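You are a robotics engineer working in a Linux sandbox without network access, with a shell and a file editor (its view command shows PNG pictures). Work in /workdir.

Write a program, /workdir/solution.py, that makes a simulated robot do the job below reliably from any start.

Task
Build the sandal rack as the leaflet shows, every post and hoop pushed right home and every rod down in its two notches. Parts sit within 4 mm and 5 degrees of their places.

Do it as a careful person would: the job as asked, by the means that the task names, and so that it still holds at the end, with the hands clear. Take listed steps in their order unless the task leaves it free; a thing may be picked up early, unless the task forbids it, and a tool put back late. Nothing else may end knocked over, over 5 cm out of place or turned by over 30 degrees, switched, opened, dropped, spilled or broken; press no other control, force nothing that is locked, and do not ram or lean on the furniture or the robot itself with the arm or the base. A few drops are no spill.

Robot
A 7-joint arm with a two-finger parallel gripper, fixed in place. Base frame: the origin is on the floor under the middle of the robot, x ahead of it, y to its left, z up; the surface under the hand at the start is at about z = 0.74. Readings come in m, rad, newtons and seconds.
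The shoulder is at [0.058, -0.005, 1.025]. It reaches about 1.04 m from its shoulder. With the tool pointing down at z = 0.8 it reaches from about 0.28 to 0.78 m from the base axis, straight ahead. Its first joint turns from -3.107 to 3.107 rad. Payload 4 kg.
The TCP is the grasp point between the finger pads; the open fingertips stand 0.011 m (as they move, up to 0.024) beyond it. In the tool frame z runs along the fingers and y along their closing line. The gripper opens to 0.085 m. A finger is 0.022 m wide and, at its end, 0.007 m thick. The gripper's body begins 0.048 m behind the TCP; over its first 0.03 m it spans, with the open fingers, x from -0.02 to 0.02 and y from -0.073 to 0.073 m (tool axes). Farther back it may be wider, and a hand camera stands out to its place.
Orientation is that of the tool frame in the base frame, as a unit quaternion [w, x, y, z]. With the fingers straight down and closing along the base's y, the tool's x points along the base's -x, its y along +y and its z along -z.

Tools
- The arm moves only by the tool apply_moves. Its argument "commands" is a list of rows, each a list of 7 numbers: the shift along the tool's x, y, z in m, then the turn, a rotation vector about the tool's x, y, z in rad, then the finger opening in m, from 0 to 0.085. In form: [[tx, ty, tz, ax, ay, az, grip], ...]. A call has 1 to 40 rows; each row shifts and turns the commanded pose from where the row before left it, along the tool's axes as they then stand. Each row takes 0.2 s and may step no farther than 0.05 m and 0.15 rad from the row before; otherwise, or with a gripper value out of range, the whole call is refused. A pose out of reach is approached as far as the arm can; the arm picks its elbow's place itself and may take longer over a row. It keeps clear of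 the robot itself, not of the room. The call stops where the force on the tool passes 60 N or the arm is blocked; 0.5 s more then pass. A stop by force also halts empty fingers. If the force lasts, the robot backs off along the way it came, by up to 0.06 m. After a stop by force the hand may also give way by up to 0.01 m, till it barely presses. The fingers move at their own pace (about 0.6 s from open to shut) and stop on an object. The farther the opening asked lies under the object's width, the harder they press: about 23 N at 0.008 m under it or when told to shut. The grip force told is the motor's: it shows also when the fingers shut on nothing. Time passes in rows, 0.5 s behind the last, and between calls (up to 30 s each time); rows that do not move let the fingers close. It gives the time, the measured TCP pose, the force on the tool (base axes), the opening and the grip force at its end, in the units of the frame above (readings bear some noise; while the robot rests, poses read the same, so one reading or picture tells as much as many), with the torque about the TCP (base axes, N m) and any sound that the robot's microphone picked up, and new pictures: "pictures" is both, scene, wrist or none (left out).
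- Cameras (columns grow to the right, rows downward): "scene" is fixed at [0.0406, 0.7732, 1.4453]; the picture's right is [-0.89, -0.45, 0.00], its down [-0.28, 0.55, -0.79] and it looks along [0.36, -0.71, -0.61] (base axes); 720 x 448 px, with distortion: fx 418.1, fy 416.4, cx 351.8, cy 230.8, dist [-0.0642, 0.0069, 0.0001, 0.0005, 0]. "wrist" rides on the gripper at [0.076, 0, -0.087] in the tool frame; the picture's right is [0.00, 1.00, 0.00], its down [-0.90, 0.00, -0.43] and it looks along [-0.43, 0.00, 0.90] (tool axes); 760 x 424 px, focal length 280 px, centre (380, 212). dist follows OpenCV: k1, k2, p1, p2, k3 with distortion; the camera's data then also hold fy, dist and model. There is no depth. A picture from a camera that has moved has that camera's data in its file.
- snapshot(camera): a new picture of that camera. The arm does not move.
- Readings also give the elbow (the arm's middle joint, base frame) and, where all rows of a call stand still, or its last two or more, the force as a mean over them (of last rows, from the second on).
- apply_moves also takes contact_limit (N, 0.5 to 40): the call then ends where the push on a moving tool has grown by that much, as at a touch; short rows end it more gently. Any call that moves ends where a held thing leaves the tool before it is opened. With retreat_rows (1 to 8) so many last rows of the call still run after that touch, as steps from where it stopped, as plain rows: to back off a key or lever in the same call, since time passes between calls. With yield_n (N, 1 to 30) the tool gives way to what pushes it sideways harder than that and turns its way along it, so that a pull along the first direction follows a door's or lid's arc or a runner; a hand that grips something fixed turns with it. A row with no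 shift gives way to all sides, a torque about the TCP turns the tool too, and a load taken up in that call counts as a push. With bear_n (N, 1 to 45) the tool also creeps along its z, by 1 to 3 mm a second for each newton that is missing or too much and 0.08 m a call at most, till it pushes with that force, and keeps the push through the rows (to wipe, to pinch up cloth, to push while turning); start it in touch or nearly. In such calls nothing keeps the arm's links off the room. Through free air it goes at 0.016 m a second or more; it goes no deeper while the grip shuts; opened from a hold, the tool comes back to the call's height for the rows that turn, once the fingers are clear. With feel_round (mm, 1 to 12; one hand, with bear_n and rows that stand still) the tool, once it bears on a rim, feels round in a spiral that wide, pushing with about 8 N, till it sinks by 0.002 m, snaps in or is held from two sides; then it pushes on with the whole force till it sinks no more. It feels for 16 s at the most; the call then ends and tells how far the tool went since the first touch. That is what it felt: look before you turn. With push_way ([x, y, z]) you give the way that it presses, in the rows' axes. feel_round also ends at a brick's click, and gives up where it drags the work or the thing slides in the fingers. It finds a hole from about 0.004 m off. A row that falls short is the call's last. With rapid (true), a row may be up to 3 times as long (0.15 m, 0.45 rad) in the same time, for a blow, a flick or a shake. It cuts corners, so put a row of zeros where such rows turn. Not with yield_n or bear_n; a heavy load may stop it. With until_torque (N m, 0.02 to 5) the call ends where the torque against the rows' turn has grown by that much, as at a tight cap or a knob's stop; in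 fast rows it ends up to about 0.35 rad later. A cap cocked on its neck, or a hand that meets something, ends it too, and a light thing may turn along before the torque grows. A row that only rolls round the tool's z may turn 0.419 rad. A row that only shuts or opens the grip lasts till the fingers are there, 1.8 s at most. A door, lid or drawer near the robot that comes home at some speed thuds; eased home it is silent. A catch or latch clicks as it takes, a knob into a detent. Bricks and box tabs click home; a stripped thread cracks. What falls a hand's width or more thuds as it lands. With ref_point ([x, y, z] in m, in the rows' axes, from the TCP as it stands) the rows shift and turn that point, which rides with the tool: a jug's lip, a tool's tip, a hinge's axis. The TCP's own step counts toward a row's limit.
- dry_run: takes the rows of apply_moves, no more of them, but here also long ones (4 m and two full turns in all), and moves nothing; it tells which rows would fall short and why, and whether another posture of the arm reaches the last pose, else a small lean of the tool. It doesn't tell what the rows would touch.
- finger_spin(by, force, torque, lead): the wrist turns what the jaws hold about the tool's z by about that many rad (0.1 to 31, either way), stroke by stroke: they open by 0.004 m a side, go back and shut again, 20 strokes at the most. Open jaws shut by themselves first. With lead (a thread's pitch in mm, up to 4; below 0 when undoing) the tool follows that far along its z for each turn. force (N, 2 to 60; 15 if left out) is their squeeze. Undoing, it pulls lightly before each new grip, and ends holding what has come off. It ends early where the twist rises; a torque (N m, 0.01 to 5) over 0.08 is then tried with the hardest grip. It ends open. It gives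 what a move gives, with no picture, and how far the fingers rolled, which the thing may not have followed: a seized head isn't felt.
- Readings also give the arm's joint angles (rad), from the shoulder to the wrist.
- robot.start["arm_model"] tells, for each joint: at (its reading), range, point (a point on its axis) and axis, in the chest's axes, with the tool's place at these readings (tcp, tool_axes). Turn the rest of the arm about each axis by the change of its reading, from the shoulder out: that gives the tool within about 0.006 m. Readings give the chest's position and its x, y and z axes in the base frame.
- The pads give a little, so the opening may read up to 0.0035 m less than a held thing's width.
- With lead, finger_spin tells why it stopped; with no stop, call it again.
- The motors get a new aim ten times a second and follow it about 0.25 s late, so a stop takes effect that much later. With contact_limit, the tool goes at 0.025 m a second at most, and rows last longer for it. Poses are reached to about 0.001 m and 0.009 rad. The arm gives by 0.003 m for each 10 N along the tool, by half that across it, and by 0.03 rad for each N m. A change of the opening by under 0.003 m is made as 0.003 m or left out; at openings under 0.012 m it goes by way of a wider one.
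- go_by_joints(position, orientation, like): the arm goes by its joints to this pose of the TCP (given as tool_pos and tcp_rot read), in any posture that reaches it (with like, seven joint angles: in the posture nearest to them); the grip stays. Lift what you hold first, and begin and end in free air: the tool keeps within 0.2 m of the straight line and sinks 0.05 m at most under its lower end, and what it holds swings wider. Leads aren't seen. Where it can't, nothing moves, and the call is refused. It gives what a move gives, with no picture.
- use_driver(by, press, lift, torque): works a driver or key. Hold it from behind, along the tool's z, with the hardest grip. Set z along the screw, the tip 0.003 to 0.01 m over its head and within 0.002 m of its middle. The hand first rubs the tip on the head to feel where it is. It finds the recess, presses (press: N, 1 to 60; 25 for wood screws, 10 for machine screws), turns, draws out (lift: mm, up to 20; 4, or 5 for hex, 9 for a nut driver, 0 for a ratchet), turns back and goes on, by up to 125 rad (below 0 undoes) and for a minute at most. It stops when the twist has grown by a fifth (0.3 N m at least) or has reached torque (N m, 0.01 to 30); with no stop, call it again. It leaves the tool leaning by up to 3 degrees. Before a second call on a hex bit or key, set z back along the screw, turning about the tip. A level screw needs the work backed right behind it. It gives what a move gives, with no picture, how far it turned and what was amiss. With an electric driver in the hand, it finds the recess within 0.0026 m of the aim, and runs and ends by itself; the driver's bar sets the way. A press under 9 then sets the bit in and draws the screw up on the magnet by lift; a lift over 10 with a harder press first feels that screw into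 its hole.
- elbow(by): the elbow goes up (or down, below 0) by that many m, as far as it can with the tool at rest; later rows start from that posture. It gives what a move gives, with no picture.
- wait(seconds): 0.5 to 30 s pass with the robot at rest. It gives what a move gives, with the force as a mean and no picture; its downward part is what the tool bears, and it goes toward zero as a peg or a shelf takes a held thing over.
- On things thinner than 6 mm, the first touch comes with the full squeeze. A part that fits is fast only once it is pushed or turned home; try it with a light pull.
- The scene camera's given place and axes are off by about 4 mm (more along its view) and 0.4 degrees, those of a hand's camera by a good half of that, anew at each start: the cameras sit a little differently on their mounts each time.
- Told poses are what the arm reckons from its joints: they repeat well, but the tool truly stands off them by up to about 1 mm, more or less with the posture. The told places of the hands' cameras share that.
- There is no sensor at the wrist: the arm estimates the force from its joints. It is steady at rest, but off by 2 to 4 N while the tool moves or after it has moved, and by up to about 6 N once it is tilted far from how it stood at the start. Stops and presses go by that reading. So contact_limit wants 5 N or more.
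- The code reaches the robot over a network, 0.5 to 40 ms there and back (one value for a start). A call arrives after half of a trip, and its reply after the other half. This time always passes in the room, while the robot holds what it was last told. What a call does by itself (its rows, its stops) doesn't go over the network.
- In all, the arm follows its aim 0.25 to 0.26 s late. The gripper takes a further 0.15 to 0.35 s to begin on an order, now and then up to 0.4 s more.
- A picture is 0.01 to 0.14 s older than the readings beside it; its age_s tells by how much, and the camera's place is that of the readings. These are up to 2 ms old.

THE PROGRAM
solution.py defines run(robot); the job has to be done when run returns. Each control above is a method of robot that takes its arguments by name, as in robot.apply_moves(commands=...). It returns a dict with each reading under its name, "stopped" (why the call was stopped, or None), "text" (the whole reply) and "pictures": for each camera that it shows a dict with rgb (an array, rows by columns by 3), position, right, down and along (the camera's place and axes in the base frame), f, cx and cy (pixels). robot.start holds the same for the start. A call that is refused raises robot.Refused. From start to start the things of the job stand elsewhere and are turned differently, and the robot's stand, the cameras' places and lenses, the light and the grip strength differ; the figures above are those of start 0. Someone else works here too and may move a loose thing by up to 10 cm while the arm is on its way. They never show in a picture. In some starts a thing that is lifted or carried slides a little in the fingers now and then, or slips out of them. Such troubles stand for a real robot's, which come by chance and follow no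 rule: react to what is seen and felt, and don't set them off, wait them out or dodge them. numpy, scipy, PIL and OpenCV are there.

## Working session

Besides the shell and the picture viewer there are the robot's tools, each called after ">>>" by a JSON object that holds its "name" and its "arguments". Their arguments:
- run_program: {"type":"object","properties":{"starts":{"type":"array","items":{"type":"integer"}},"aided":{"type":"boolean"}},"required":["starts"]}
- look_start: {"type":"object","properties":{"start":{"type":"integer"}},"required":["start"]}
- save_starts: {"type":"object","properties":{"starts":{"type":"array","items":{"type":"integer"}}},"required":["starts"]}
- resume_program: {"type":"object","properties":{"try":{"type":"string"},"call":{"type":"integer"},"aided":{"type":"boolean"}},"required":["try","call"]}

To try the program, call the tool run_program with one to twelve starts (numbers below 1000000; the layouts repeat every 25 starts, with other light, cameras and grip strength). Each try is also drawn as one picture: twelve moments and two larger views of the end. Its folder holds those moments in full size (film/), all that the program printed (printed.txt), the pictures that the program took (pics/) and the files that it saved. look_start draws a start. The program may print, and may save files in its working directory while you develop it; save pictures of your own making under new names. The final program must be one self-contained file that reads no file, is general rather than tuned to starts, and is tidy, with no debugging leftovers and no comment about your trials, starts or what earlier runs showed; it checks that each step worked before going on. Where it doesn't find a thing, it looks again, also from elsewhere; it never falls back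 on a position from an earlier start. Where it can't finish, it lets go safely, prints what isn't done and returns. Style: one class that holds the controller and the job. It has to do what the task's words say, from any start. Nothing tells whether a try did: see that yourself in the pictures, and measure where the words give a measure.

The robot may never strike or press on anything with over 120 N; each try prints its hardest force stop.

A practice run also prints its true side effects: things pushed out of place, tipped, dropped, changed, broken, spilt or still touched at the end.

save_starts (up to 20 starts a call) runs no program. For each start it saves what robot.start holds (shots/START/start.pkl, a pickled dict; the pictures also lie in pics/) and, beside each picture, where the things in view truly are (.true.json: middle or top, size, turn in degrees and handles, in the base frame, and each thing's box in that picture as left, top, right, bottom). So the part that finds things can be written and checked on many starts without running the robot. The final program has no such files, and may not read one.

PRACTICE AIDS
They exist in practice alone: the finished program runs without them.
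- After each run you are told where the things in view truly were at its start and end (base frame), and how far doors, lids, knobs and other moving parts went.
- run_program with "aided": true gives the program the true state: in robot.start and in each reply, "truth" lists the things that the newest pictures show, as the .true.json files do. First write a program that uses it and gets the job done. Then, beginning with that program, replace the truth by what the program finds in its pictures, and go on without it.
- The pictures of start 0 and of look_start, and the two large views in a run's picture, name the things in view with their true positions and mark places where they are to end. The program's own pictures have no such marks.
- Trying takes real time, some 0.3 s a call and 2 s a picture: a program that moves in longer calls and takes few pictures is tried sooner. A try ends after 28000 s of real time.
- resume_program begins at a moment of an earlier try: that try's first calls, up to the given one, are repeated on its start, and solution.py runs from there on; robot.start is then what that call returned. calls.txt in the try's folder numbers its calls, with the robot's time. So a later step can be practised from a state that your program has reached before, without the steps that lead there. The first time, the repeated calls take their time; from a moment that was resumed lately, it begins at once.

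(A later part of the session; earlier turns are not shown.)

```bash
cd /workdir && cat src/a_head.py
```

```text
"""Builds the sandal rack in the leaflet's order: 4 posts, 2 rails, 3 rods, the same again, 2 hoops.

All parts are found with the wrist camera by matching their outlines. A part is measured where it
lies, again in the fingers before it is fitted, and once more after it has been let go.
Poses are 4 x 4 matrices in metres. A part's own x runs along its length.
"""
from itertools import product
from types import SimpleNamespace as Record

import cv2
import numpy as np
from numpy.linalg import inv, norm
from scipy.optimize import least_squares
from scipy.spatial.transform import Rotation

MM, PI, BOTH = 0.001, np.pi, (-1, 1)
X, Y, Z = np.eye(3)


# -------------------------------------------------------------------- geometry

def pose(shift=(0, 0, 0), turn=(0, 0, 0)):
    T = np.eye(4)
    T[:3, :3] = cv2.Rodrigues(np.array(turn, float))[0]
    T[:3, 3] = shift
    return T


def rotvec(T):
    return Rotation.from_matrix(T[:3, :3]).as_rotvec()


def moved(T, points):
    return np.asarray(points) @ T[:3, :3].T + T[:3, 3]


def raised(T, height):
    return pose(height * Z) @ T


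def unit(v):
    return v / np.maximum(norm(v, axis=-1, keepdims=True), 1e-12)


def swing(a, b):
    """The shortest turn from one direction to another, as a rotation vector."""
    return unit(np.cross(a, b)) * np.arctan2(norm(np.cross(a, b)), np.dot(a, b))


def circle(centre, axis, radius, count=32):
    """Points of a circle, and the directions from its centre to them."""
    u = unit(np.cross(axis, Y))
    angle = np.linspace(0, 2 * PI, count, endpoint=False)[:, None]
    spokes = np.cos(angle) * u + np.sin(angle) * np.cross(axis, u)
    return centre + radius * spokes, spokes


def lathe(centre, axis, profile):
    """Points of a turned solid; the profile lists (way along the axis, radius)."""
    return np.vstack([circle(centre + way * axis, axis, r)[0] for way, r in profile])


def block(xs, ys, zs, bevel=0.0):
    corners = np.array(list(product(xs, ys, zs)), float)
    inward = -np.sign(corners - corners.mean(0)) * bevel
    return np.vstack([corners + inward * (1 - keep) for keep in np.eye(3)]) if bevel else corners


def skin(box):
    """Points all over a box."""
    points = block(*(np.linspace(a, b, int((b - a) / 0.009) + 2) for a, b in box.T))
    return points[((points == box[0]) | (points == box[1])).any(1)]


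def distances(points, boxes):
    """How far each point lies outside the nearest box."""
    return norm(points[:, None] - np.clip(points[:, None], boxes[:, 0], boxes[:, 1]), axis=2).min(1)


DOWN, UPRIGHT = pose(turn=PI * X), pose(turn=-PI / 2 * Y)

# -------------------------------------------------------------------- the arm

SHOULDER, UPPER_ARM, FOREARM, HAND = np.array((0.06, 0, 1.025)), 0.4208, 0.3143, 0.3095
NEAREST, FARTHEST, OPEN = 0.245, 0.722, 0.085


def from_polar(radius, bearing, height, lean_x=0.0, lean_y=0.0, spin=0.0):
    """A tool pose as seen from the shoulder; with no spin the camera faces away from the robot."""
    arm = pose(SHOULDER * (1, 1, 0), bearing * Z) @ pose((radius, 0, height), (lean_x, lean_y, 0))
    return arm @ pose(turn=spin * Z) @ DOWN


def to_polar(T):
    x, y, _ = T[:3, 3] - SHOULDER
    local = pose(turn=-np.arctan2(y, x) * Z) @ T @ DOWN
    lean = swing(Z, local[:3, 2])
    return np.array((np.hypot(x, y), np.arctan2(y, x), T[2, 3], *lean[:2], rotvec(pose(turn=-lean) @ local)[2]))


def wrist_of(T):
    return T[:3, 3] - HAND * T[:3, 2] - SHOULDER


def within_reach(T):
    """The pose, shifted on the level toward the robot or away from it as far as the arm needs."""
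    wrist = wrist_of(T)
    level = wrist * (1, 1, 0)
    low, high = (np.sqrt(max(limit ** 2 - wrist[2] ** 2, 0.03)) for limit in (NEAREST, FARTHEST))
    return pose(unit(level) * np.clip(norm(level), low, high) - level) @ T


def posture(T):
    """With the elbow up: where it is, from the shoulder, and the three angles of the wrist."""
    wrist = wrist_of(T)
    reach, side = norm(wrist), unit(np.cross(Z, wrist))
    along = (UPPER_ARM ** 2 - FOREARM ** 2 + reach ** 2) / (2 * reach)
    elbow = (along * wrist + np.sqrt(max(UPPER_ARM ** 2 - along ** 2, 0)) * np.cross(wrist, side)) / reach
    forearm = unit(wrist - elbow)
    R = np.array((np.cross(forearm, side), -side, forearm)) @ T[:3, :3]
    return elbow, (np.arctan2(-R[1, 2], -R[0, 2]), np.arccos(min(R[2, 2], 1)), np.arctan2(-R[2, 1], R[2, 0]))


def tip_reach(gap):
    """How far the fingertips stand beyond the TCP; they swing forward as they close."""
    return np.sqrt(0.0575 ** 2 - (gap / 2 - 0.0057) ** 2) - 0.0333


def hand_boxes(gap):
    """Fingers and links, then palm, wrist and camera, as boxes in the tool frame."""
    tip, half = tip_reach(gap) / MM, gap / 2 / MM
    knuckle = half + 31
    steps = [(11, half, half + 8, 0, 10), (11, half, half + 12, 10, 22), (11, half, half + 18, 22, 38),
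             (15, half + 1, half + 26, 38, 45), (20, min(half, 30), knuckle + 1, 45, 60),
             (20, min(half, 18), max(knuckle, (knuckle + 68) / 2), 60, 75), (20, 6, max(knuckle, 67), 75, 105)]
    boxes = [((-w, min(i * a, i * b), tip - top), (w, max(i * a, i * b), tip - low))
             for w, a, b, low, top in steps for i in BOTH]
    boxes += [((-31, -38, -85), (31, 38, -63)), ((-44, -44, -310), (44, 44, -85)),
              ((44, -24, -125), (104, 24, -72)), ((44, -48, -190), (85, 48, -145))]
    return np.array(boxes) * MM


# -------------------------------------------------------------------- the kit, in mm and degrees

# Colour weights that tell an edge's inner side from its outer one. Chrome may differ in any way.
TEAL, DARK, LIGHT = (-0.8, 0.56, 0.24), (-0.58, -0.58, -0.58), (0, 1, 0)
SHEEN, CHROME = (-0.3, 0, 0.95), (0, 0, 0)
SOCKETS = [np.array((160 * i, 85 * j, 0)) for i, j in product(BOTH, BOTH)]
STAND_HOLES = [np.array((x, 27 * j, 0)) for x, j in product((-75, -25, 25, 75), BOTH)]
NOTCHES = (-50, 0, 50)


def shape(solids, rims=(), creases=(), spacing=0.015, enough=0.42, **traits):
    """A kind of thing: convex solids (points, colour), and the sharp edges on its faces.

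    A rim is (centre, face normal, radius, colour); a crease is (one end, other end, outward).
    The thing counts as seen where at least the share "enough" of its edge points is found.
    """
    marks = []
    for centre, face, radius, colour in rims:
        marks += [(p * MM, out, face, colour) for p, out in zip(*circle(centre, face, radius, 40))]
    for one, other, out in creases:
        marks += [(p * MM, out, Z, DARK) for p in np.linspace(one, other, 8)]
    solids = [(points * MM, colour) for points, colour in solids]
    boxes = np.array([(points.min(0), points.max(0)) for points, _ in solids])
    return Record(solids=solids, marks=np.array(marks, float).reshape(-1, 4, 3), spacing=spacing, boxes=boxes,
                  skin=np.vstack([skin(box) for box in boxes]), enough=enough, **traits)


def lying(height, *rolls):
    return [pose(height * MM * Z, np.radians(roll) * X) for roll in rolls]


def grasps(width, places, bites, pitches, rolls, frame=pose(), slack=20):
    """Grasps across a frame's x axis. The tables give a cost for each place along that axis, for how
    far the fingertips go past it, and for the hand's pitch along it and its roll across it."""
    found = []
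    for choice in product(places.items(), bites.items(), pitches.items(), rolls.items()):
        (along, bite, pitch, roll), costs = zip(*choice)
        pitch = np.radians(pitch)
        tips = pose(MM * (along * X + np.sign(np.cos(pitch)) * (11 * abs(np.sin(pitch)) - bite) * Z))
        hand = pose(turn=np.radians(roll) * X) @ pose(turn=pitch * Y) @ DOWN @ pose(-tip_reach(width * MM) * Z)
        found.append(Record(tool=frame @ tips @ hand, cost=sum(costs), width=width * MM,
                            opening=(width + slack + abs(roll)) * MM, release=(width + slack) * MM))
    return found


def handling(count, rolls, feet, tops, *families):
    """How a part is handled: its symmetries, where it is seated and pressed, and its grasps."""
    twins = [pose(turn=flip * Z) @ pose(turn=2 * PI * k / rolls * X) for flip in (0, PI) for k in range(rolls)]
    return dict(count=count, twins=twins, feet=np.array(feet) * MM, tops=np.array(tops) * MM, grasps=sum(families, []))


def either_way(costs):
    return {i * value: cost for value, cost in costs.items() for i in BOTH}


def make_kit():
    tray = np.vstack([lathe((182 * i, 107 * j, 0), Z, ((1, 8), (13, 8))) for i, j in product(BOTH, BOTH)])
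    post = ((-60, 6.2), (-52, 8), (52, 8), (60, 6.2))
    rail = [block((i * a, i * b), (-13, 13), (foot, 22), 0.8)
            for i in BOTH for a, b, foot in ((6.5, 43.5, -4), (56.5, 74, -4), (72, 98, -22))]
    bend = [circle((60 + 25 * np.sin(a), 0, 25 * np.cos(a) - 25), (np.cos(a), 0, -np.sin(a)), 7.8)[0]
            for a in np.linspace(0, PI / 2, 6)] + [lathe(85 * X, Z, ((-62, 7.8), (-70, 6.2)))]
    rings = [ring * (-1, 1, 1) for ring in bend[::-1]] + bend
    pad = np.vstack([block((-w - 0.2, w - 0.2), (42.5, 49.5), (-26, z)) for w, z in ((11, 7.5), (8, 10.5))])
    straight, pitches = {0: 0}, either_way({0: 0, 12: 0.2, 24: 0.4, 36: 0.6, 48: 0.8})
    return {
        "base": shape(
            [(tray, DARK)] + [(lathe(c, Z, ((5, 13), (31, 13))), TEAL) for c in SOCKETS],
            [(c + 31 * Z, Z, r, colour) for c in SOCKETS for r, colour in ((13.1, LIGHT), (8, DARK))],
            spacing=0.04, rests=lying(0, 0), play=(0.004, 0.004, 0, 0, 0, 0.015)),
        "post": shape(
            [(lathe(0, X, post), CHROME)], [(60 * i * X, i * X, 6.2, CHROME) for i in BOTH],
            enough=0.55, rests=[raised(UPRIGHT, 0.066)] + lying(10, 0), play=(0.003, 0.003, 0.003, 0, 0.02, 0.02),
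            **handling(8, 16, [-60 * X], [60 * X],
                       grasps(16, {22: 0}, {11: 0}, {90: 0, 78: 1, 102: 1}, straight),
                       grasps(16, {26: 2}, {17: 0}, dict.fromkeys((54, 66, 114, 126), 0), straight),
                       grasps(16, {40: 6}, {6: 0}, dict.fromkeys((30, 45, 55, 125, 135, 150), 0), straight))),
        "rail": shape(
            [(points, TEAL) for points in rail + [block((-74, 74), (-13, 13), (-4, 12), 0.8)]],
            [((85 * i, 0, 22 * j), j * Z, 8.1, DARK) for i, j in product(BOTH, BOTH)],
            [((n + 6.5 * i, -10, 22), (n + 6.5 * i, 10, 22), i * X) for n in NOTCHES for i in BOTH],
            rests=lying(22, 0, 180) + lying(13, 90, -90), play=(0.003, 0.003, 0.002, 0.005, 0.005, 0.02),
            **handling(4, 1, [(85 * i, 0, -22) for i in BOTH], [(68 * i, 0, 22) for i in BOTH],
                       grasps(26, either_way({0: 0, 25: 2, 40: 4}), {5: 0, -3: 1, -10: 3}, pitches,
                              either_way({0: 0, 12: 4, 24: 6})),
                       grasps(37, {0: 9}, {8: 0}, pitches, straight, pose((0.025, 0, 0.022), PI / 2 * Z), 5.5))),
        "rod": shape(
            [(lathe(0, X, ((-176.5, 6), (176.5, 6))), SHEEN)]
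            + [(lathe(0, i * X, ((176.5, 9), (183.5, 9), (184.5, 8))), DARK) for i in BOTH],
            spacing=0.03, rests=lying(15, 0), play=(0.004, 0.003, 0.003, 0, 0.02, 0.02),
            **handling(6, 30, [160 * i * X for i in BOTH], [160 * i * X for i in BOTH],
                       grasps(12, either_way({0: 0, 20: 3}), {13: 0, 10: 0.5, 6.5: 1}, pitches, straight))),
        "hoop": shape(
            [(np.vstack(pair), TEAL) for pair in zip(rings, rings[1:])],
            enough=0.55, rests=lying(76, 0) + lying(9, 90, -90), play=(0.003, 0.003, 0.003, 0.03, 0.01, 0.02),
            **handling(2, 1, [(85 * i, 0, -70) for i in BOTH], [(55 * i, 0, 8) for i in BOTH],
                       grasps(16, straight, {20: 0, 6: 3}, pitches, either_way({0: 0, 10: 0.5, 20: 1, 45: 3})))),
        "open pads": shape([(pad * (1, i, 1), CHROME) for i in BOTH]),
        "eight posts": shape(
            [(lathe(c + 66 * Z, Z, ((-36, 8),) + post[2:]), CHROME) for c in STAND_HOLES],
            [(c + 126 * Z, Z, 6.2, CHROME) for c in STAND_HOLES],
            rests=lying(0, 0), play=(0.002, 0.002, 0.001, 0, 0, 0.03)),
        "post stand": shape([(block((-100, 100), (-52, 52), (0, 30)), CHROME)]),
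        "hoop stand": shape([(block((-110, 110), (-25, 25), (-76, -52)), CHROME)]),
    }


def make_steps():
    """The leaflet: for each step the kind of part, how deep it sinks in, and its places on the base."""
    steps = []
    for tier in (0, 124):
        steps += [("post", 20 if tier else 26, [pose(MM * (c + (65 + tier) * Z)) @ UPRIGHT for c in SOCKETS]),
                  ("rail", 20, [pose(MM * (160 * i * X + (127 + tier) * Z), PI / 2 * Z) for i in BOTH]),
                  ("rod", 11, [pose(MM * (n * Y + (144 + tier) * Z)) for n in NOTCHES])]
    return steps + [("hoop", 20, [pose(MM * (160 * i * X + 323 * Z), PI / 2 * Z) for i in BOTH])]


KIT, STEPS = make_kit(), make_steps()
CELL, CHART_CORNER, CHART_SIZE = 0.002, (0.1, -0.95), (430, 900)
PECKS_ROUND = [0 * X, 0 * X] + [p for k in (1, 2) for p in circle(0, Z, 0.0014 * k, 6 * k)[0]]
PECKS_ALONG = [k * 0.003 * X for k in (0, 0, 1, -1, 2, -2, 3, -3)]
SURVEY = ((0.42, 1.0), (0.45, 0.5), (0.66, 0.4), (0.47, 0), (0.45, -0.5), (0.68, -0.45), (0.72, -0.8), (0.52, -1.05))


class RackBuilder:
    """Drives the arm and builds the rack. A step that fails raises RuntimeError with the reason."""

    def __init__(self, robot):
        self.robot = robot
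        self.random = np.random.default_rng(0)
        self.mount, self.camera_seats = np.eye(4), []
        self.table, self.jaws, self.rounds = 0.74, OPEN, -1
        self.things, self.base, self.held, self.grasp = [], None, None, None
        self.slots = [Record(step=step, kind=kind, depth=depth * MM, place=place, part=None, sure=True)
                      for step, (kind, depth, places) in enumerate(STEPS, 2) for place in places]
        self.read(robot.start)
```

```bash
cd /workdir && cat src/b_move.py src/c_see.py
```

```text
    # ---------------------------------------------------------------- moving

    def read(self, reply):
        self.tool = pose(reply["tool_pos"], Rotation.from_quat(np.roll(reply["tcp_rot"], -1)).as_rotvec())
        self.gap, self.stopped, self.elbow = reply["finger_gap"], reply["stopped"], reply["elbow"] - SHOULDER
        picture = (reply.get("pictures") or {}).get("wrist")
        if picture:
            axes = np.transpose([picture[name] for name in ("right", "down", "along")])
            told = pose(picture["position"], rotvec(axes))
            self.camera_seats.append(inv(self.tool) @ told)
            self.tool = told @ inv(np.mean(self.camera_seats, 0))
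            image = cv2.GaussianBlur(picture["rgb"].astype(np.float32), (0, 0), 0.7)
            self.view = Record(told=told, tool=self.tool, image=image, level=float(np.median(image)), f=picture["f"],
                               centre=np.array((picture["cx"], picture["cy"])) - 0.5, gap=self.gap,
                               size=np.array(image.shape[1::-1]), held=self.held)

    def send(self, poses, look=False, **options):
        """Runs the tool through the poses, and notices if the part in the fingers is gone."""
        steps = [inv(a) @ b for a, b in zip([self.tool] + poses, poses + poses[-1:])]
        rows = [[*step[:3, 3].tolist(), *rotvec(step).tolist(), float(self.jaws)] for step in steps]
        for k in range(0, len(rows), 40):
            self.read(self.robot.apply_moves(commands=rows[k:k + 40], pictures="wrist" if look else "none", **options))
            if self.stopped:
                break
        if self.held and self.gap < self.grasp.width / 2:
            part, self.held = self.held, None
            self.things.append(part)
            raise RuntimeError(f"a {part.kind} slipped out of the fingers")

    def line(self, target, step=0.03):
        shift, turn = (target - self.tool)[:3, 3], rotvec(inv(self.tool) @ target)
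        count = int(max(norm(shift) / step, norm(turn) / 0.1)) + 1
        return [pose(shift * k / count) @ self.tool @ pose(turn=turn * k / count) for k in range(1, count + 1)]

    def move(self, poses, look=False):
        """A move through free air."""
        self.send(poses, look)
        if norm((self.tool - poses[-1])[:3, 3]) > 0.02:
            raise RuntimeError(f"the arm fell short ({self.stopped})")

    def probe(self, target, force, step=0.002, look=False):
        """A slow move that ends at a touch; tells whether it got there. The force is noisy, so it tries twice."""
        for _ in range(2):
            self.send(self.line(target, step), look, contact_limit=force)
            if not self.stopped:
                break
        return norm((self.tool - target)[:3, 3]) < (0.003 if self.stopped else 0.012)

    def set_jaws(self, gap, look=False):
        self.jaws = gap
        self.send([self.tool], look)

    def settle(self, target, points):
        """Corrects the arm's small errors until these points of the tool frame are where they should be."""
        self.probe(target, 6, 0.003)
        for _ in range(4):
            errors = moved(target, points) - moved(self.tool, points)
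            if self.stopped or abs(errors[:, :2]).max() < 0.0006:
                break
            middle = moved(self.tool, points).mean(0)
            change = pose(middle + 0.8 * errors.mean(0), 0.6 * rotvec(target @ inv(self.tool))) @ pose(-middle)
            self.move([change @ self.tool])

    def clear_height(self, poses):
        """How high the TCP must be for the hand and its load, turned like these poses, to pass over everything."""
        corners = np.vstack([block(*box.T) for box in hand_boxes(self.gap)])
        if self.held:
            corners = np.vstack([corners, moved(self.held.grip, KIT[self.held.kind].skin)])
        return self.skyline() + 0.04 - min((corners @ T[2, :3]).min() for T in poses)

    def travel(self, target):
        """Goes up, round above everything at the smaller of the two radii, and gently down; gives a picture."""
        start, end = to_polar(self.tool), to_polar(target)
        height = max(self.clear_height([from_polar(*q) for q in np.linspace(start, end, 5)]), min(start[2], end[2]))
        stops = np.array((start, start, start, end, end))
        stops[1:, 2], stops[2:4, 0] = height, min(start[0], end[0])
        stops[[1, 4], 2] = np.maximum(height, (start[2], end[2]))
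        poses = [within_reach(from_polar(*q)) for a, b in zip(stops, stops[1:]) for q in np.linspace(a, b, 120)]
        path = [self.tool]
        for T in poses:
            step = inv(path[-1]) @ T
            if norm(step[:3, 3]) > 0.03 or norm(rotvec(step)) > 0.09:
                path.append(T)
        arrived = height < end[2] + 0.003
        self.move(path[1:] + poses[-1:], look=arrived)
        sag = posture(self.tool)[0][2] - self.elbow[2]
        if sag > 0.015:
            self.read(self.robot.elbow(by=float(sag)))
        if (sag > 0.015 or not arrived) and not self.probe(within_reach(target), 10, 0.02, look=True):
            raise RuntimeError("something is in the hand's way")
        return self.view

    def rise(self):
        height = self.clear_height([self.tool]) + 0.04 - self.tool[2, 3]
        if height > 0:
            self.send(self.line(within_reach(raised(self.tool, height)), 0.015))

    def unfold(self):
        """Brings the arm into the elbow-up posture in which its wrist can turn far either way."""
        self.rise()
        bearing = float(to_polar(self.tool)[1])
        T = from_polar(0.45, bearing, max(1.1, self.tool[2, 3]))
        orientation = np.roll(Rotation.from_matrix(T[:3, :3]).as_quat(), 1)
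        self.read(self.robot.go_by_joints(position=T[:3, 3].tolist(), orientation=orientation.tolist(),
                                          like=[bearing, 0.4, 0, 1.2, 0, 1.5, 0]))

    # ---------------------------------------------------------------- measuring in pictures

    def camera(self, view):
        return view.told @ self.mount

    @staticmethod
    def pixels(view, points):
        """Where points of the camera's own frame lie in its picture."""
        return points[..., :2] / np.maximum(points[..., 2:], 1e-4) * view.f + view.centre

    @staticmethod
    def behind(boxes, eye, points):
        """Which points have one of the boxes between them and the eye."""
        ray = (points - eye)[:, None]
        ray = np.where(abs(ray) < 1e-9, 1e-9, ray)
        a, b = (boxes[:, 0] - eye) / ray, (boxes[:, 1] - eye) / ray
        enter, leave = np.minimum(a, b).max(2), np.maximum(a, b).min(2)
        return ((enter < leave) & (enter < 1) & (enter > 0)).any(1)

    def silhouette(self, form, eye):
        """Edge points of a shape as seen from the eye: place, outward normal and colour of each."""
        edges, cones = [], []
        for (points, colour), (low, high) in zip(form.solids, form.boxes):
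            nearest = np.clip(eye, low, high) - eye + 1e-9
            axis = unit(nearest)
            side = unit(np.cross(axis, (0.31, 0.57, 0.76)))
            rays = points - eye
            flat = rays @ np.c_[side, np.cross(axis, side)] / np.maximum(rays @ axis, 1e-4)[:, None]
            loop = cv2.convexHull((flat * 1000).astype(np.float32), returnPoints=False)[:, 0]
            corner = rays[np.r_[loop, loop[0]]]
            normals = unit(np.cross(corner[:-1], corner[1:]))
            normals *= -np.sign(normals @ rays.mean(0))[:, None]
            run = np.r_[0, np.cumsum(norm(np.diff(corner, axis=0), axis=1))]
            at = np.arange(0.0005, run[-1], min(form.spacing * max(norm(nearest), 0.08), run[-1] / 40))
            k = np.searchsorted(run, at) - 1
            places = eye + corner[k] + unit(corner[k + 1] - corner[k]) * (at - run[k])[:, None]
            if colour == SHEEN and norm(nearest) > 0.24:  # from afar, only a shaft's bright core shows
                places = places - 0.0015 * normals[k]
            elif colour == SHEEN:
                colour = CHROME
            edges.append(np.stack([places, normals[k], np.tile(colour, (len(k), 1))], 1))
            cones.append(normals)
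        owner = np.repeat(np.arange(len(edges)), [len(e) for e in edges])
        edges = np.vstack(edges)
        outside = edges[:, 0] + 0.001 * edges[:, 1]
        keep = np.ones(len(edges), bool)
        for k, (_, colour) in enumerate(form.solids):
            covered = (((outside - eye) @ cones[k].T).max(1) < 0) & (owner != k)
            alike = (edges[:, 2] == colour).all(1)
            if not alike.all():
                covered &= alike | self.behind(form.boxes[k:k + 1], eye, outside)
            keep &= ~covered
        place, out, face, colour = form.marks.transpose(1, 0, 2)
        normals = unit(np.cross(np.cross(face, out), place - eye))
        normals *= np.sign((normals * out).sum(1))[:, None]
        facing = (unit(eye - place) * face).sum(1) > 0.25
        return np.vstack([edges[keep], np.stack([place, normals, colour], 1)[facing]])

    def edge_profiles(self, part, T, view, width):
        """For each visible edge point of a part at pose T: how strong an edge lies how far off it."""
        camera = self.camera(view)
        to_camera = inv(camera) @ T
        rough = self.pixels(view, moved(to_camera, KIT[part.kind].skin[::3]))
        if not ((rough > 0) & (rough < view.size)).all(1).any():
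            return None
        edges = self.silhouette(KIT[part.kind], inv(to_camera)[:3, 3])
        spots = self.pixels(view, moved(to_camera, edges[:, 0]))
        edges = edges[((spots > 3) & (spots < view.size - 4)).all(1)]
        world = moved(T, edges[:, 0] + 0.001 * edges[:, 1])
        hidden = np.zeros(len(edges), bool)
        covers = [(view.tool, hand_boxes(view.gap)[:-3])]
        covers += [(other.pose, KIT[other.kind].boxes) for other in self.things
                   if other is not part and other is not view.held]
        if view.held and view.held is not part:
            covers.append((view.tool @ view.held.grip, KIT[view.held.kind].boxes))
        for where, boxes in covers:
            back = inv(where)
            hidden |= self.behind(boxes, moved(back, camera[:3, 3]), moved(back, world))
        place, normal, colour = edges[~hidden].transpose(1, 0, 2)
        if not len(place):
            return None
        seen, across = moved(to_camera, place), (normal @ to_camera[:3, :3].T)[:, :2]
        spots, way = self.pixels(view, seen), unit(across)
        grid = spots[:, None] + np.arange(-2 * width - 1, 2 * width + 2)[:, None] / 2 * way[:, None]
        left, right = (cv2.remap(view.image, (grid + way[:, None, ::-1] * (i, -i) * 0.7).astype(np.float32), None,
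                                 cv2.INTER_CUBIC, borderMode=cv2.BORDER_REPLICATE) for i in BOTH)
        tones = (left + right) / 2
        fall, slant = tones[:, :-2] - tones[:, 2:], (left - right)[:, 1:-1]
        tinted = (fall @ colour[:, :, None] - abs(slant @ colour[:, :, None]))[..., 0]
        strength = np.where(colour.any(1)[:, None], tinted, norm(fall, axis=2) - norm(slant, axis=2))
        strength = np.maximum(strength, 0) / (cv2.blur(tones[:, 1:-1].mean(2), (25, 1)) + 0.25 * view.level)
        gain = normal * (view.f / seen[:, 2] / norm(across, axis=1))[:, None]
        return Record(place=place, gain=gain, strength=strength.astype(np.float32), spots=spots, way=way,
                      hidden=hidden.sum())

    @staticmethod
    def nearest_edges(strength):
        """Offset in pixels of the best edge near the middle of each profile, and its weight."""
        middle = strength.shape[1] // 2
        inner, rows = strength[:, 1:-1], np.arange(len(strength))
        peaks = inner * ((inner >= strength[:, :-2]) & (inner > strength[:, 2:]))
        k = (peaks * np.exp(-((np.arange(1, 2 * middle) - middle) / 4.0) ** 2)).argmax(1)
        a, b, c = (strength[rows, k + i] for i in range(3))
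        offset = (k + 1 - middle + np.clip(0.5 * (a - c) / np.minimum(a - 2 * b + c, -1e-9), -1, 1)) / 2
        return offset, np.clip((peaks[rows, k] - 0.015) / 0.06, 0, 1)

    def fit(self, part, views, play=None, start=None, riders=()):
        """Moves a part's model onto its edges in the views.

        play is how far it may be off along and about its own axes. For the held part, the pose and the
        play are in the tool frame. riders are slots whose parts move with it and lend it their edges.
        Gives the pose, the number and the share of edge points found, and as evidence the hits less the misses.
        """
        held = part is self.held
        first = start if start is not None else part.grip if held else part.pose
        frame = np.eye(4) if held else first
        members = [(part, np.eye(4))] + [(slot.part, slot.place) for slot in riders]
        play, x, T = np.array(play or KIT[part.kind].play), np.zeros(6), first
        for width in (30, 10, 3, 3, 3):
            slope, strength, hidden = [], [], 0
            for (member, place), view in product(members, views):
                edges = self.edge_profiles(member, view.tool @ T if held else T @ place, view, width)
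                if edges:
                    local = inv(frame) @ T @ place
                    gain = edges.gain @ local[:3, :3].T
                    slope.append(np.c_[gain, np.cross(moved(local, edges.place), gain)] * play)
                    strength.append(edges.strength)
                    hidden += edges.hidden
            if sum(map(len, slope)) < 20:
                return Record(pose=first, hits=0, share=0.0, evidence=0)
            slope, strength = np.vstack(slope), np.vstack(strength)
            if width > 3:
                x = x + self.search(slope, strength, x, width / 30)
            else:
                offset, weight = self.nearest_edges(strength)
                change = np.zeros(6)
                for _ in range(4):
                    w = weight / (1 + ((offset - slope @ change) / 0.6) ** 2) ** 2
                    change = np.linalg.solve(slope.T * w @ slope + np.eye(6), slope.T * w @ offset - x)
                x = x + change
                hits = np.sum((weight > 0.15) & (abs(offset - slope @ change) < 1.3))
            T = frame @ pose((x * play)[:3], (x * play)[3:]) @ inv(frame) @ first
        return Record(pose=T, hits=hits, share=hits / (len(slope) + 0.15 * hidden), evidence=2 * hits - len(slope))

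    def search(self, slope, strength, x, scale):
        """Annealed random search for the change of pose that puts most edge points on edges."""
        pick = self.random.permutation(len(slope))[:500]
        slope, merit = slope[pick].astype(np.float32), strength[pick] ** 2
        merit = merit / (merit + 0.06 ** 2)
        merit[:, [0, -1]] = 0
        length, rows = merit.shape[1], np.arange(len(merit))
        typical = np.percentile(norm(slope, axis=1), 80)
        best = np.zeros((1, 6))
        for size in scale * 0.5 ** np.arange(5):
            soft = cv2.GaussianBlur(merit, (0, 1), float(np.clip(0.4 * size * typical, 1, 6)))
            tries = best[self.random.integers(len(best), size=900)] + self.random.normal(size=(900, 6)) * size
            tries = np.vstack([best, tries])
            index = np.clip(2 * tries.astype(np.float32) @ slope.T + length / 2, 0, length - 1).astype(np.int32)
            score = soft[rows, index].mean(1) - 0.002 * ((tries + x) ** 2).sum(1)
            best = tries[np.argsort(-score)[:12]]
        return best[0]

    def sighting(self, thing, view, lowest):
        """The edge points of a thing, from a height up, that a view shows clearly, and where it shows them."""
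        match = self.fit(thing, [view], (0.003, 0.003, 0.003, 0.005, 0.005, 0.01))
        edges = self.edge_profiles(thing, match.pose, view, 3)
        if not edges or match.share < 0.5:
            return np.zeros((0, 3)), np.zeros((0, 2)), np.zeros((0, 2))
        offset, weight = self.nearest_edges(edges.strength)
        clear = (weight > 0.5) & (abs(offset) < 1) & (edges.place[:, 2] > lowest)
        return edges.place[clear], (edges.spots + offset[:, None] * edges.way)[clear], edges.way[clear]

    def solve_mount(self, views):
        """Finds how the camera really sits on the hand, from the pads and from the sockets seen from all round.

        The arm is a little off in each posture, so each view gets a small shift of its own.
        """
        sockets = [self.sighting(self.base, view, 0.03) for view in views]
        pads = [self.sighting(Record(kind="open pads", pose=view.tool), view, -1) for view in views]
        if sum(len(place) > 50 for place, _, _ in sockets) < 4:
            return False
        spread = np.r_[[0.004] * 6, 1, 1, 0.01, 0.002, 0.002, 1, [0.0006] * 3 * len(views)]

        def misfit(x):
            mount, T, errors = pose(x[:3], x[3:6]), self.base.pose @ pose(x[6:9], x[9:12]), []
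            for view, shift, *sightings in zip(views, x[12:].reshape(-1, 3), sockets, pads):
                for where, (place, spots, way) in zip((pose(shift) @ T, view.tool), sightings):
                    errors.append(((self.pixels(view, moved(inv(view.told @ mount) @ where, place)) - spots) * way).sum(1))
            errors = np.concatenate(errors)
            return np.r_[errors / (1 + errors ** 2) ** 0.25, 2 * x / spread]

        result = least_squares(misfit, 0 * spread, x_scale="jac")
        if np.percentile(abs(result.fun), 85) > 0.8:
            return False
        x = result.x
        self.mount, self.base.pose = pose(x[:3], x[3:6]), self.base.pose @ pose(x[6:9], (0, 0, x[11]))
        self.table = self.base.pose[2, 3]
        return True
```

```bash
cd /workdir && cat src/d_find.py src/e_plan.py
```

```text
    # ---------------------------------------------------------------- finding things

    def cue(self, view, colour):
        """How teal, dark or shiny each pixel is; and its weight, which is nil on the hand."""
        red, green, blue = view.image.transpose(2, 0, 1)
        if colour == TEAL:
            value = ((green - red) / (green + red + 0.1 * view.level) - 0.04) / 0.1
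        elif colour == DARK:
            value = np.minimum(0.2 - (red - blue) / (red + blue + 1), 1 - red / np.percentile(red, 75)) / 0.1
        else:
            value = cv2.morphologyEx(np.log(blue + 0.1 * view.level), cv2.MORPH_TOPHAT, np.ones((25, 25))) / 0.5
        weight = np.outer(*(np.hanning(n) ** 0.5 for n in view.size[::-1])).astype(np.float32)
        for box in hand_boxes(view.gap)[:-3]:
            spots = self.pixels(view, moved(inv(self.camera(view)) @ view.tool, block(*box.T)))
            cv2.fillConvexPoly(weight, cv2.convexHull(np.clip(spots, -5000, 5000).astype(np.int32)), 0)
        return np.dstack([np.clip(value, 0, 1) * weight, weight])

    def chart(self, views, cues, height):
        """The views' cues laid onto a level plane, as a map from above."""
        total = 0
        for view, cue in zip(views, cues):
            back = inv(self.camera(view))
            lens = np.array([(view.f, 0, view.centre[0]), (0, view.f, view.centre[1]), (0, 0, 1)])
            warp = lens @ np.c_[back[:3, :2] * CELL, moved(back, (*CHART_CORNER, height))]
            total = total + cv2.warpPerspective(cue, warp, CHART_SIZE, flags=cv2.INTER_LINEAR | cv2.WARP_INVERSE_MAP)
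        return total[..., 0] / (total[..., 1] + 0.1)

    def guesses(self, kind, views):
        """Poses at which the map from above resembles the top of a part, the likeliest first."""
        colour = KIT[kind].solids[0][1]
        cues, found = [self.cue(view, colour) for view in views], []
        for rest in KIT[kind].rests:
            solids = [moved(rest, points) for points, own in KIT[kind].solids if own == colour]
            top = max(points[:, 2].max() for points in solids)
            tops = [points[points[:, 2] > top - 0.009, :2] / CELL for points in solids]
            chart = self.chart(views, cues, self.table + top - 0.002)
            radius = int(norm(np.vstack(tops), axis=1).max()) + 8
            best, heading = np.zeros_like(chart), np.zeros_like(chart)
            for yaw in np.arange(0, PI, 3 / (radius - 8)):
                inside = np.zeros((2 * radius + 1,) * 2, np.float32)
                for outline in filter(len, tops):
                    corners = (outline @ pose(turn=(0, 0, yaw))[:2, :2].T + radius) * 16
                    cv2.fillConvexPoly(inside, cv2.convexHull(corners.round().astype(np.int32)), 1, shift=4)
                around = cv2.dilate(inside, np.ones((11, 11))) - cv2.dilate(inside, np.ones((3, 3)))
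                score = cv2.filter2D(chart, -1, inside / inside.sum() - around / around.sum())
                heading[score > best] = yaw
                best = np.maximum(best, score)
            for row, column in np.argwhere((best > 0.2) & (best == cv2.dilate(best, np.ones((11, 11))))):
                place = (*(CHART_CORNER + CELL * np.array((column, row))), self.table)
                found.append((best[row, column], pose(place, (0, 0, heading[row, column])) @ rest))
        return sorted(found, key=lambda item: -item[0])

    def find(self, kind, views, count, poses=None):
        """Adds up to so many things of a kind, where its outline fits well and nothing known lies."""
        def vacant(T):
            parts = [thing for thing in self.things if hasattr(KIT[thing.kind], "grasps")]
            return all(distances(moved(inv(p.pose), [T[:3, 3]]), KIT[p.kind].boxes)[0] > 0.004 for p in parts)

        if poses is None:
            poses = [T for _, T in self.guesses(kind, views)] if count > 0 else []
        matches, found = [], []
        for T in list(filter(vacant, poses))[:300 if kind == "post" else 10 + 8 * count]:
            match = self.fit(Record(kind=kind, pose=T), views)
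            if match.share > 0.3:
                matches.append(self.fit(Record(kind=kind, pose=match.pose), views))
        for match in sorted(matches, key=lambda m: -m.share):
            if len(found) < count and match.share > KIT[kind].enough and match.hits > 80 and vacant(match.pose):
                found.append(Record(kind=kind, pose=match.pose, views=views, failures=0))
                self.things.append(found[-1])
        return found

    def forget(self, thing):
        self.things = [other for other in self.things if other is not thing]

    def loose(self, kind):
        return [t for t in self.things if t.kind == kind and all(slot.part is not t for slot in self.slots)]

    def missing(self, kind):
        return KIT[kind].count - sum(thing.kind == kind for thing in self.things)

    def look_round(self):
        """Pictures of the whole table, each time from slightly other places."""
        self.rounds += 1
        shift = np.sin(2.4 * self.rounds)
        height = max(self.table + 0.31, self.skyline() + 0.08) + (0.11 if self.held else 0)
        self.jaws = 0 if self.held else OPEN
        stations = SURVEY if to_polar(self.tool)[1] > 0 else SURVEY[::-1]
        return [self.travel(from_polar(radius - 0.03 * abs(shift), bearing + 0.15 * shift, height, 0, -0.44))
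                for radius, bearing in stations]

    def find_base(self):
        """Finds the base, and on it how the camera sits; gives the pictures of the table."""
        views = self.look_round()
        for _, guess in self.guesses("base", views)[:2]:
            self.base = Record(kind="base", pose=guess)
            self.base.pose, self.things = self.fit(self.base, views).pose, [self.base]
            radius, bearing = to_polar(self.base.pose @ DOWN)[:2]
            near = [self.travel(from_polar(radius, bearing, self.table + height, spin=spin))
                    for spin, height in ((2.2, 0.22), (0.75, 0.19), (-0.75, 0.19), (-2.2, 0.22))]
            if self.solve_mount(near + views) and self.solve_mount(near + views):
                return views
        self.base, self.things = None, []
        raise RuntimeError("the base was not found")

    def take_stock(self):
        """Looks over the table, keeps what still lies where it lay, and searches for the rest."""
        if self.base:
            views = self.look_round()
            self.measure_rack(views, search=True)
        else:
            views = self.find_base()
        if self.missing("post") == KIT["post"].count:
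            for pattern in self.find("eight posts", views, 1):
                pattern.kind = "post stand"
                self.find("post", views, 8, [pattern.pose @ pose(MM * c) @ KIT["post"].rests[0] for c in STAND_HOLES])
        for kind in ("hoop", "rail", "rod", "post"):
            self.count_parts(kind, views)

    def count_parts(self, kind, views):
        """Accounts for all parts of a kind. If one too many lies about, it has come out of the rack."""
        for part in self.loose(kind):
            match = self.fit(part, views)
            part.pose, part.views = match.pose, views
            if match.share < KIT[kind].enough:
                self.forget(part)
        fitted = [(self.fit(slot.part, views).share, slot) for slot in self.slots if slot.part and slot.kind == kind]
        unseen = [slot for share, slot in sorted(fitted, key=lambda item: -item[0]) if share < 0.4]
        for part in self.find(kind, views, self.missing(kind) + len(unseen)):
            if kind == "hoop" and part.pose[2, 2] > 0.9:
                self.things.append(Record(kind="hoop stand", pose=part.pose))
        while self.missing(kind) < 0:
            slot = unseen.pop()
            self.forget(slot.part)
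            slot.part = None

    def measure_rack(self, views, search=False):
        """Measures the base together with the rails on it. It slides easily, so this is done often."""
        rails = [slot for slot in self.slots if slot.part and slot.kind == "rail"]
        matches = [self.fit(self.base, views, riders=rails)]
        if matches[0].share < 0.5 and search:
            for (_, guess), flip in product(self.guesses("base", views)[:3], (0, PI)):
                start = guess @ pose(turn=flip * Z)
                if start[:3, 0] @ self.base.pose[:3, 0] > 0:
                    rough = self.fit(self.base, views, (0.01, 0.01, 0, 0, 0, 0.05), start, rails)
                    matches.append(self.fit(self.base, views, start=rough.pose, riders=rails))
        match = max(matches, key=lambda m: m.share)
        if match.share < 0.35:
            raise RuntimeError("the base is not where it was")
        self.base.pose = match.pose
        for slot in self.slots:
            if slot.part:
                slot.part.pose = match.pose @ slot.place

    # ---------------------------------------------------------------- choosing grasps

    def obstacles(self, but=None):
        clouds = [moved(thing.pose, KIT[thing.kind].skin) for thing in self.things if thing is not but]
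        return np.vstack(clouds + [self.table * Z])

    def skyline(self):
        return max(self.obstacles()[:, 2].max(), self.table + 0.13)

    @staticmethod
    def strain(T, lift):
        """How awkward it is for the arm to reach a tool pose and to rise from it; infinite if it can't."""
        reach = [norm(wrist_of(T) + height * Z) for height in (0, lift)]
        if min(reach) < NEAREST or max(reach) > FARTHEST or T[2, 2] > -0.45:
            return np.inf
        twist, bend, roll = posture(T)[1]
        if abs(twist) > 1.7 or not 0.2 < bend < 1.95 or abs(roll) > 2.6:
            return np.inf
        margins = np.array(((max(reach) - 0.68) / 0.05, (0.3 - min(reach)) / 0.06, (0.5 - bend) / 0.2))
        return 6 * (1 + T[2, 2]) + 0.1 * roll ** 2 + twist ** 2 + (np.maximum(margins, 0) ** 2).sum()

    def crowding(self, T, gap, cloud):
        """A cost for how near the hand and the arm come to anything; infinite if they would touch it."""
        boxes = hand_boxes(gap)
        if min(moved(T, block(*box.T))[:, 2].min() for box in boxes) < self.table + 0.0015:
            return np.inf
        local = moved(inv(T), cloud)
        near = ((local > boxes.min((0, 1)) - 0.015) & (local < boxes.max((0, 1)) + 0.015)).all(1)
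        room = distances(local[near], boxes).min(initial=1)
        joints, high = (0 * Z, posture(T)[0], wrist_of(T)), cloud[cloud[:, 2] > self.table + 0.1] - SHOULDER
        for a, b in zip(joints, joints[1:]):
            share = np.clip((high - a) @ (b - a) / norm(b - a) ** 2, 0, 1)
            room = min(room, (norm(high - a - np.outer(share, b - a), axis=1).min(initial=1) - 0.06) / 3)
        return np.inf if room < 0.0015 else max(0.015 / room - 1, 0)

    def placing(self, slot, grip, gap, cloud, bound=np.inf):
        """The best of the equal ways to set a held part in its slot: cost, and its pose on the base."""
        options = []
        for twin in KIT[slot.kind].twins:
            tool = self.base.pose @ slot.place @ twin @ inv(grip)
            options.append((self.strain(tool, slot.depth + 0.04), slot.place @ twin, tool))
        best = (bound, None)
        for cost, place, tool in sorted(options, key=lambda option: option[0]):
            if cost < best[0]:
                best = min(best, (cost + self.crowding(tool, gap, cloud), place), key=lambda option: option[0])
        return best

    def plan_grasp(self, parts, slot):
        """Of all grasps on these parts, the easiest one both to take and to fit."""
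        options = []
        for part in parts:
            cloud = self.obstacles(but=part)
            for twin, grasp in product(KIT[part.kind].twins, KIT[part.kind].grasps):
                cost = grasp.cost + 3 * part.failures + self.strain(part.pose @ twin @ grasp.tool, 0.14)
                options.append(Record(cost=cost, part=part, twin=twin, grasp=grasp, cloud=cloud))
        best, least = None, np.inf
        for plan in sorted(options, key=lambda option: option.cost):
            if plan.cost >= least:
                break
            tool = plan.part.pose @ plan.twin @ plan.grasp.tool
            cost = plan.cost + self.crowding(tool, plan.grasp.opening, plan.cloud)
            if cost < least:
                grip = self.squeezed(slot.kind, inv(plan.grasp.tool))
                extra, place = self.placing(slot, grip, plan.grasp.release, plan.cloud, least - cost)
                if place is not None:
                    best, least = plan, cost + extra
        if not best:
            raise RuntimeError(f"no {slot.kind} lies where it can be taken")
        return best

    @staticmethod
    def squeezed(kind, grip):
        """How a part sits in the tool frame once the flat pads have centred and straightened it."""
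        grip = pose(-grip[1, 3] * Y) @ grip
        axis = grip[:3, abs(grip[1, :3]).argmax()] if kind == "rail" else grip[:3, 0]
        straight = axis * Y if kind == "rail" else axis * (1, 0, 1)
        return pose(grip[:3, 3], swing(axis, straight)) @ pose(-grip[:3, 3]) @ grip
```

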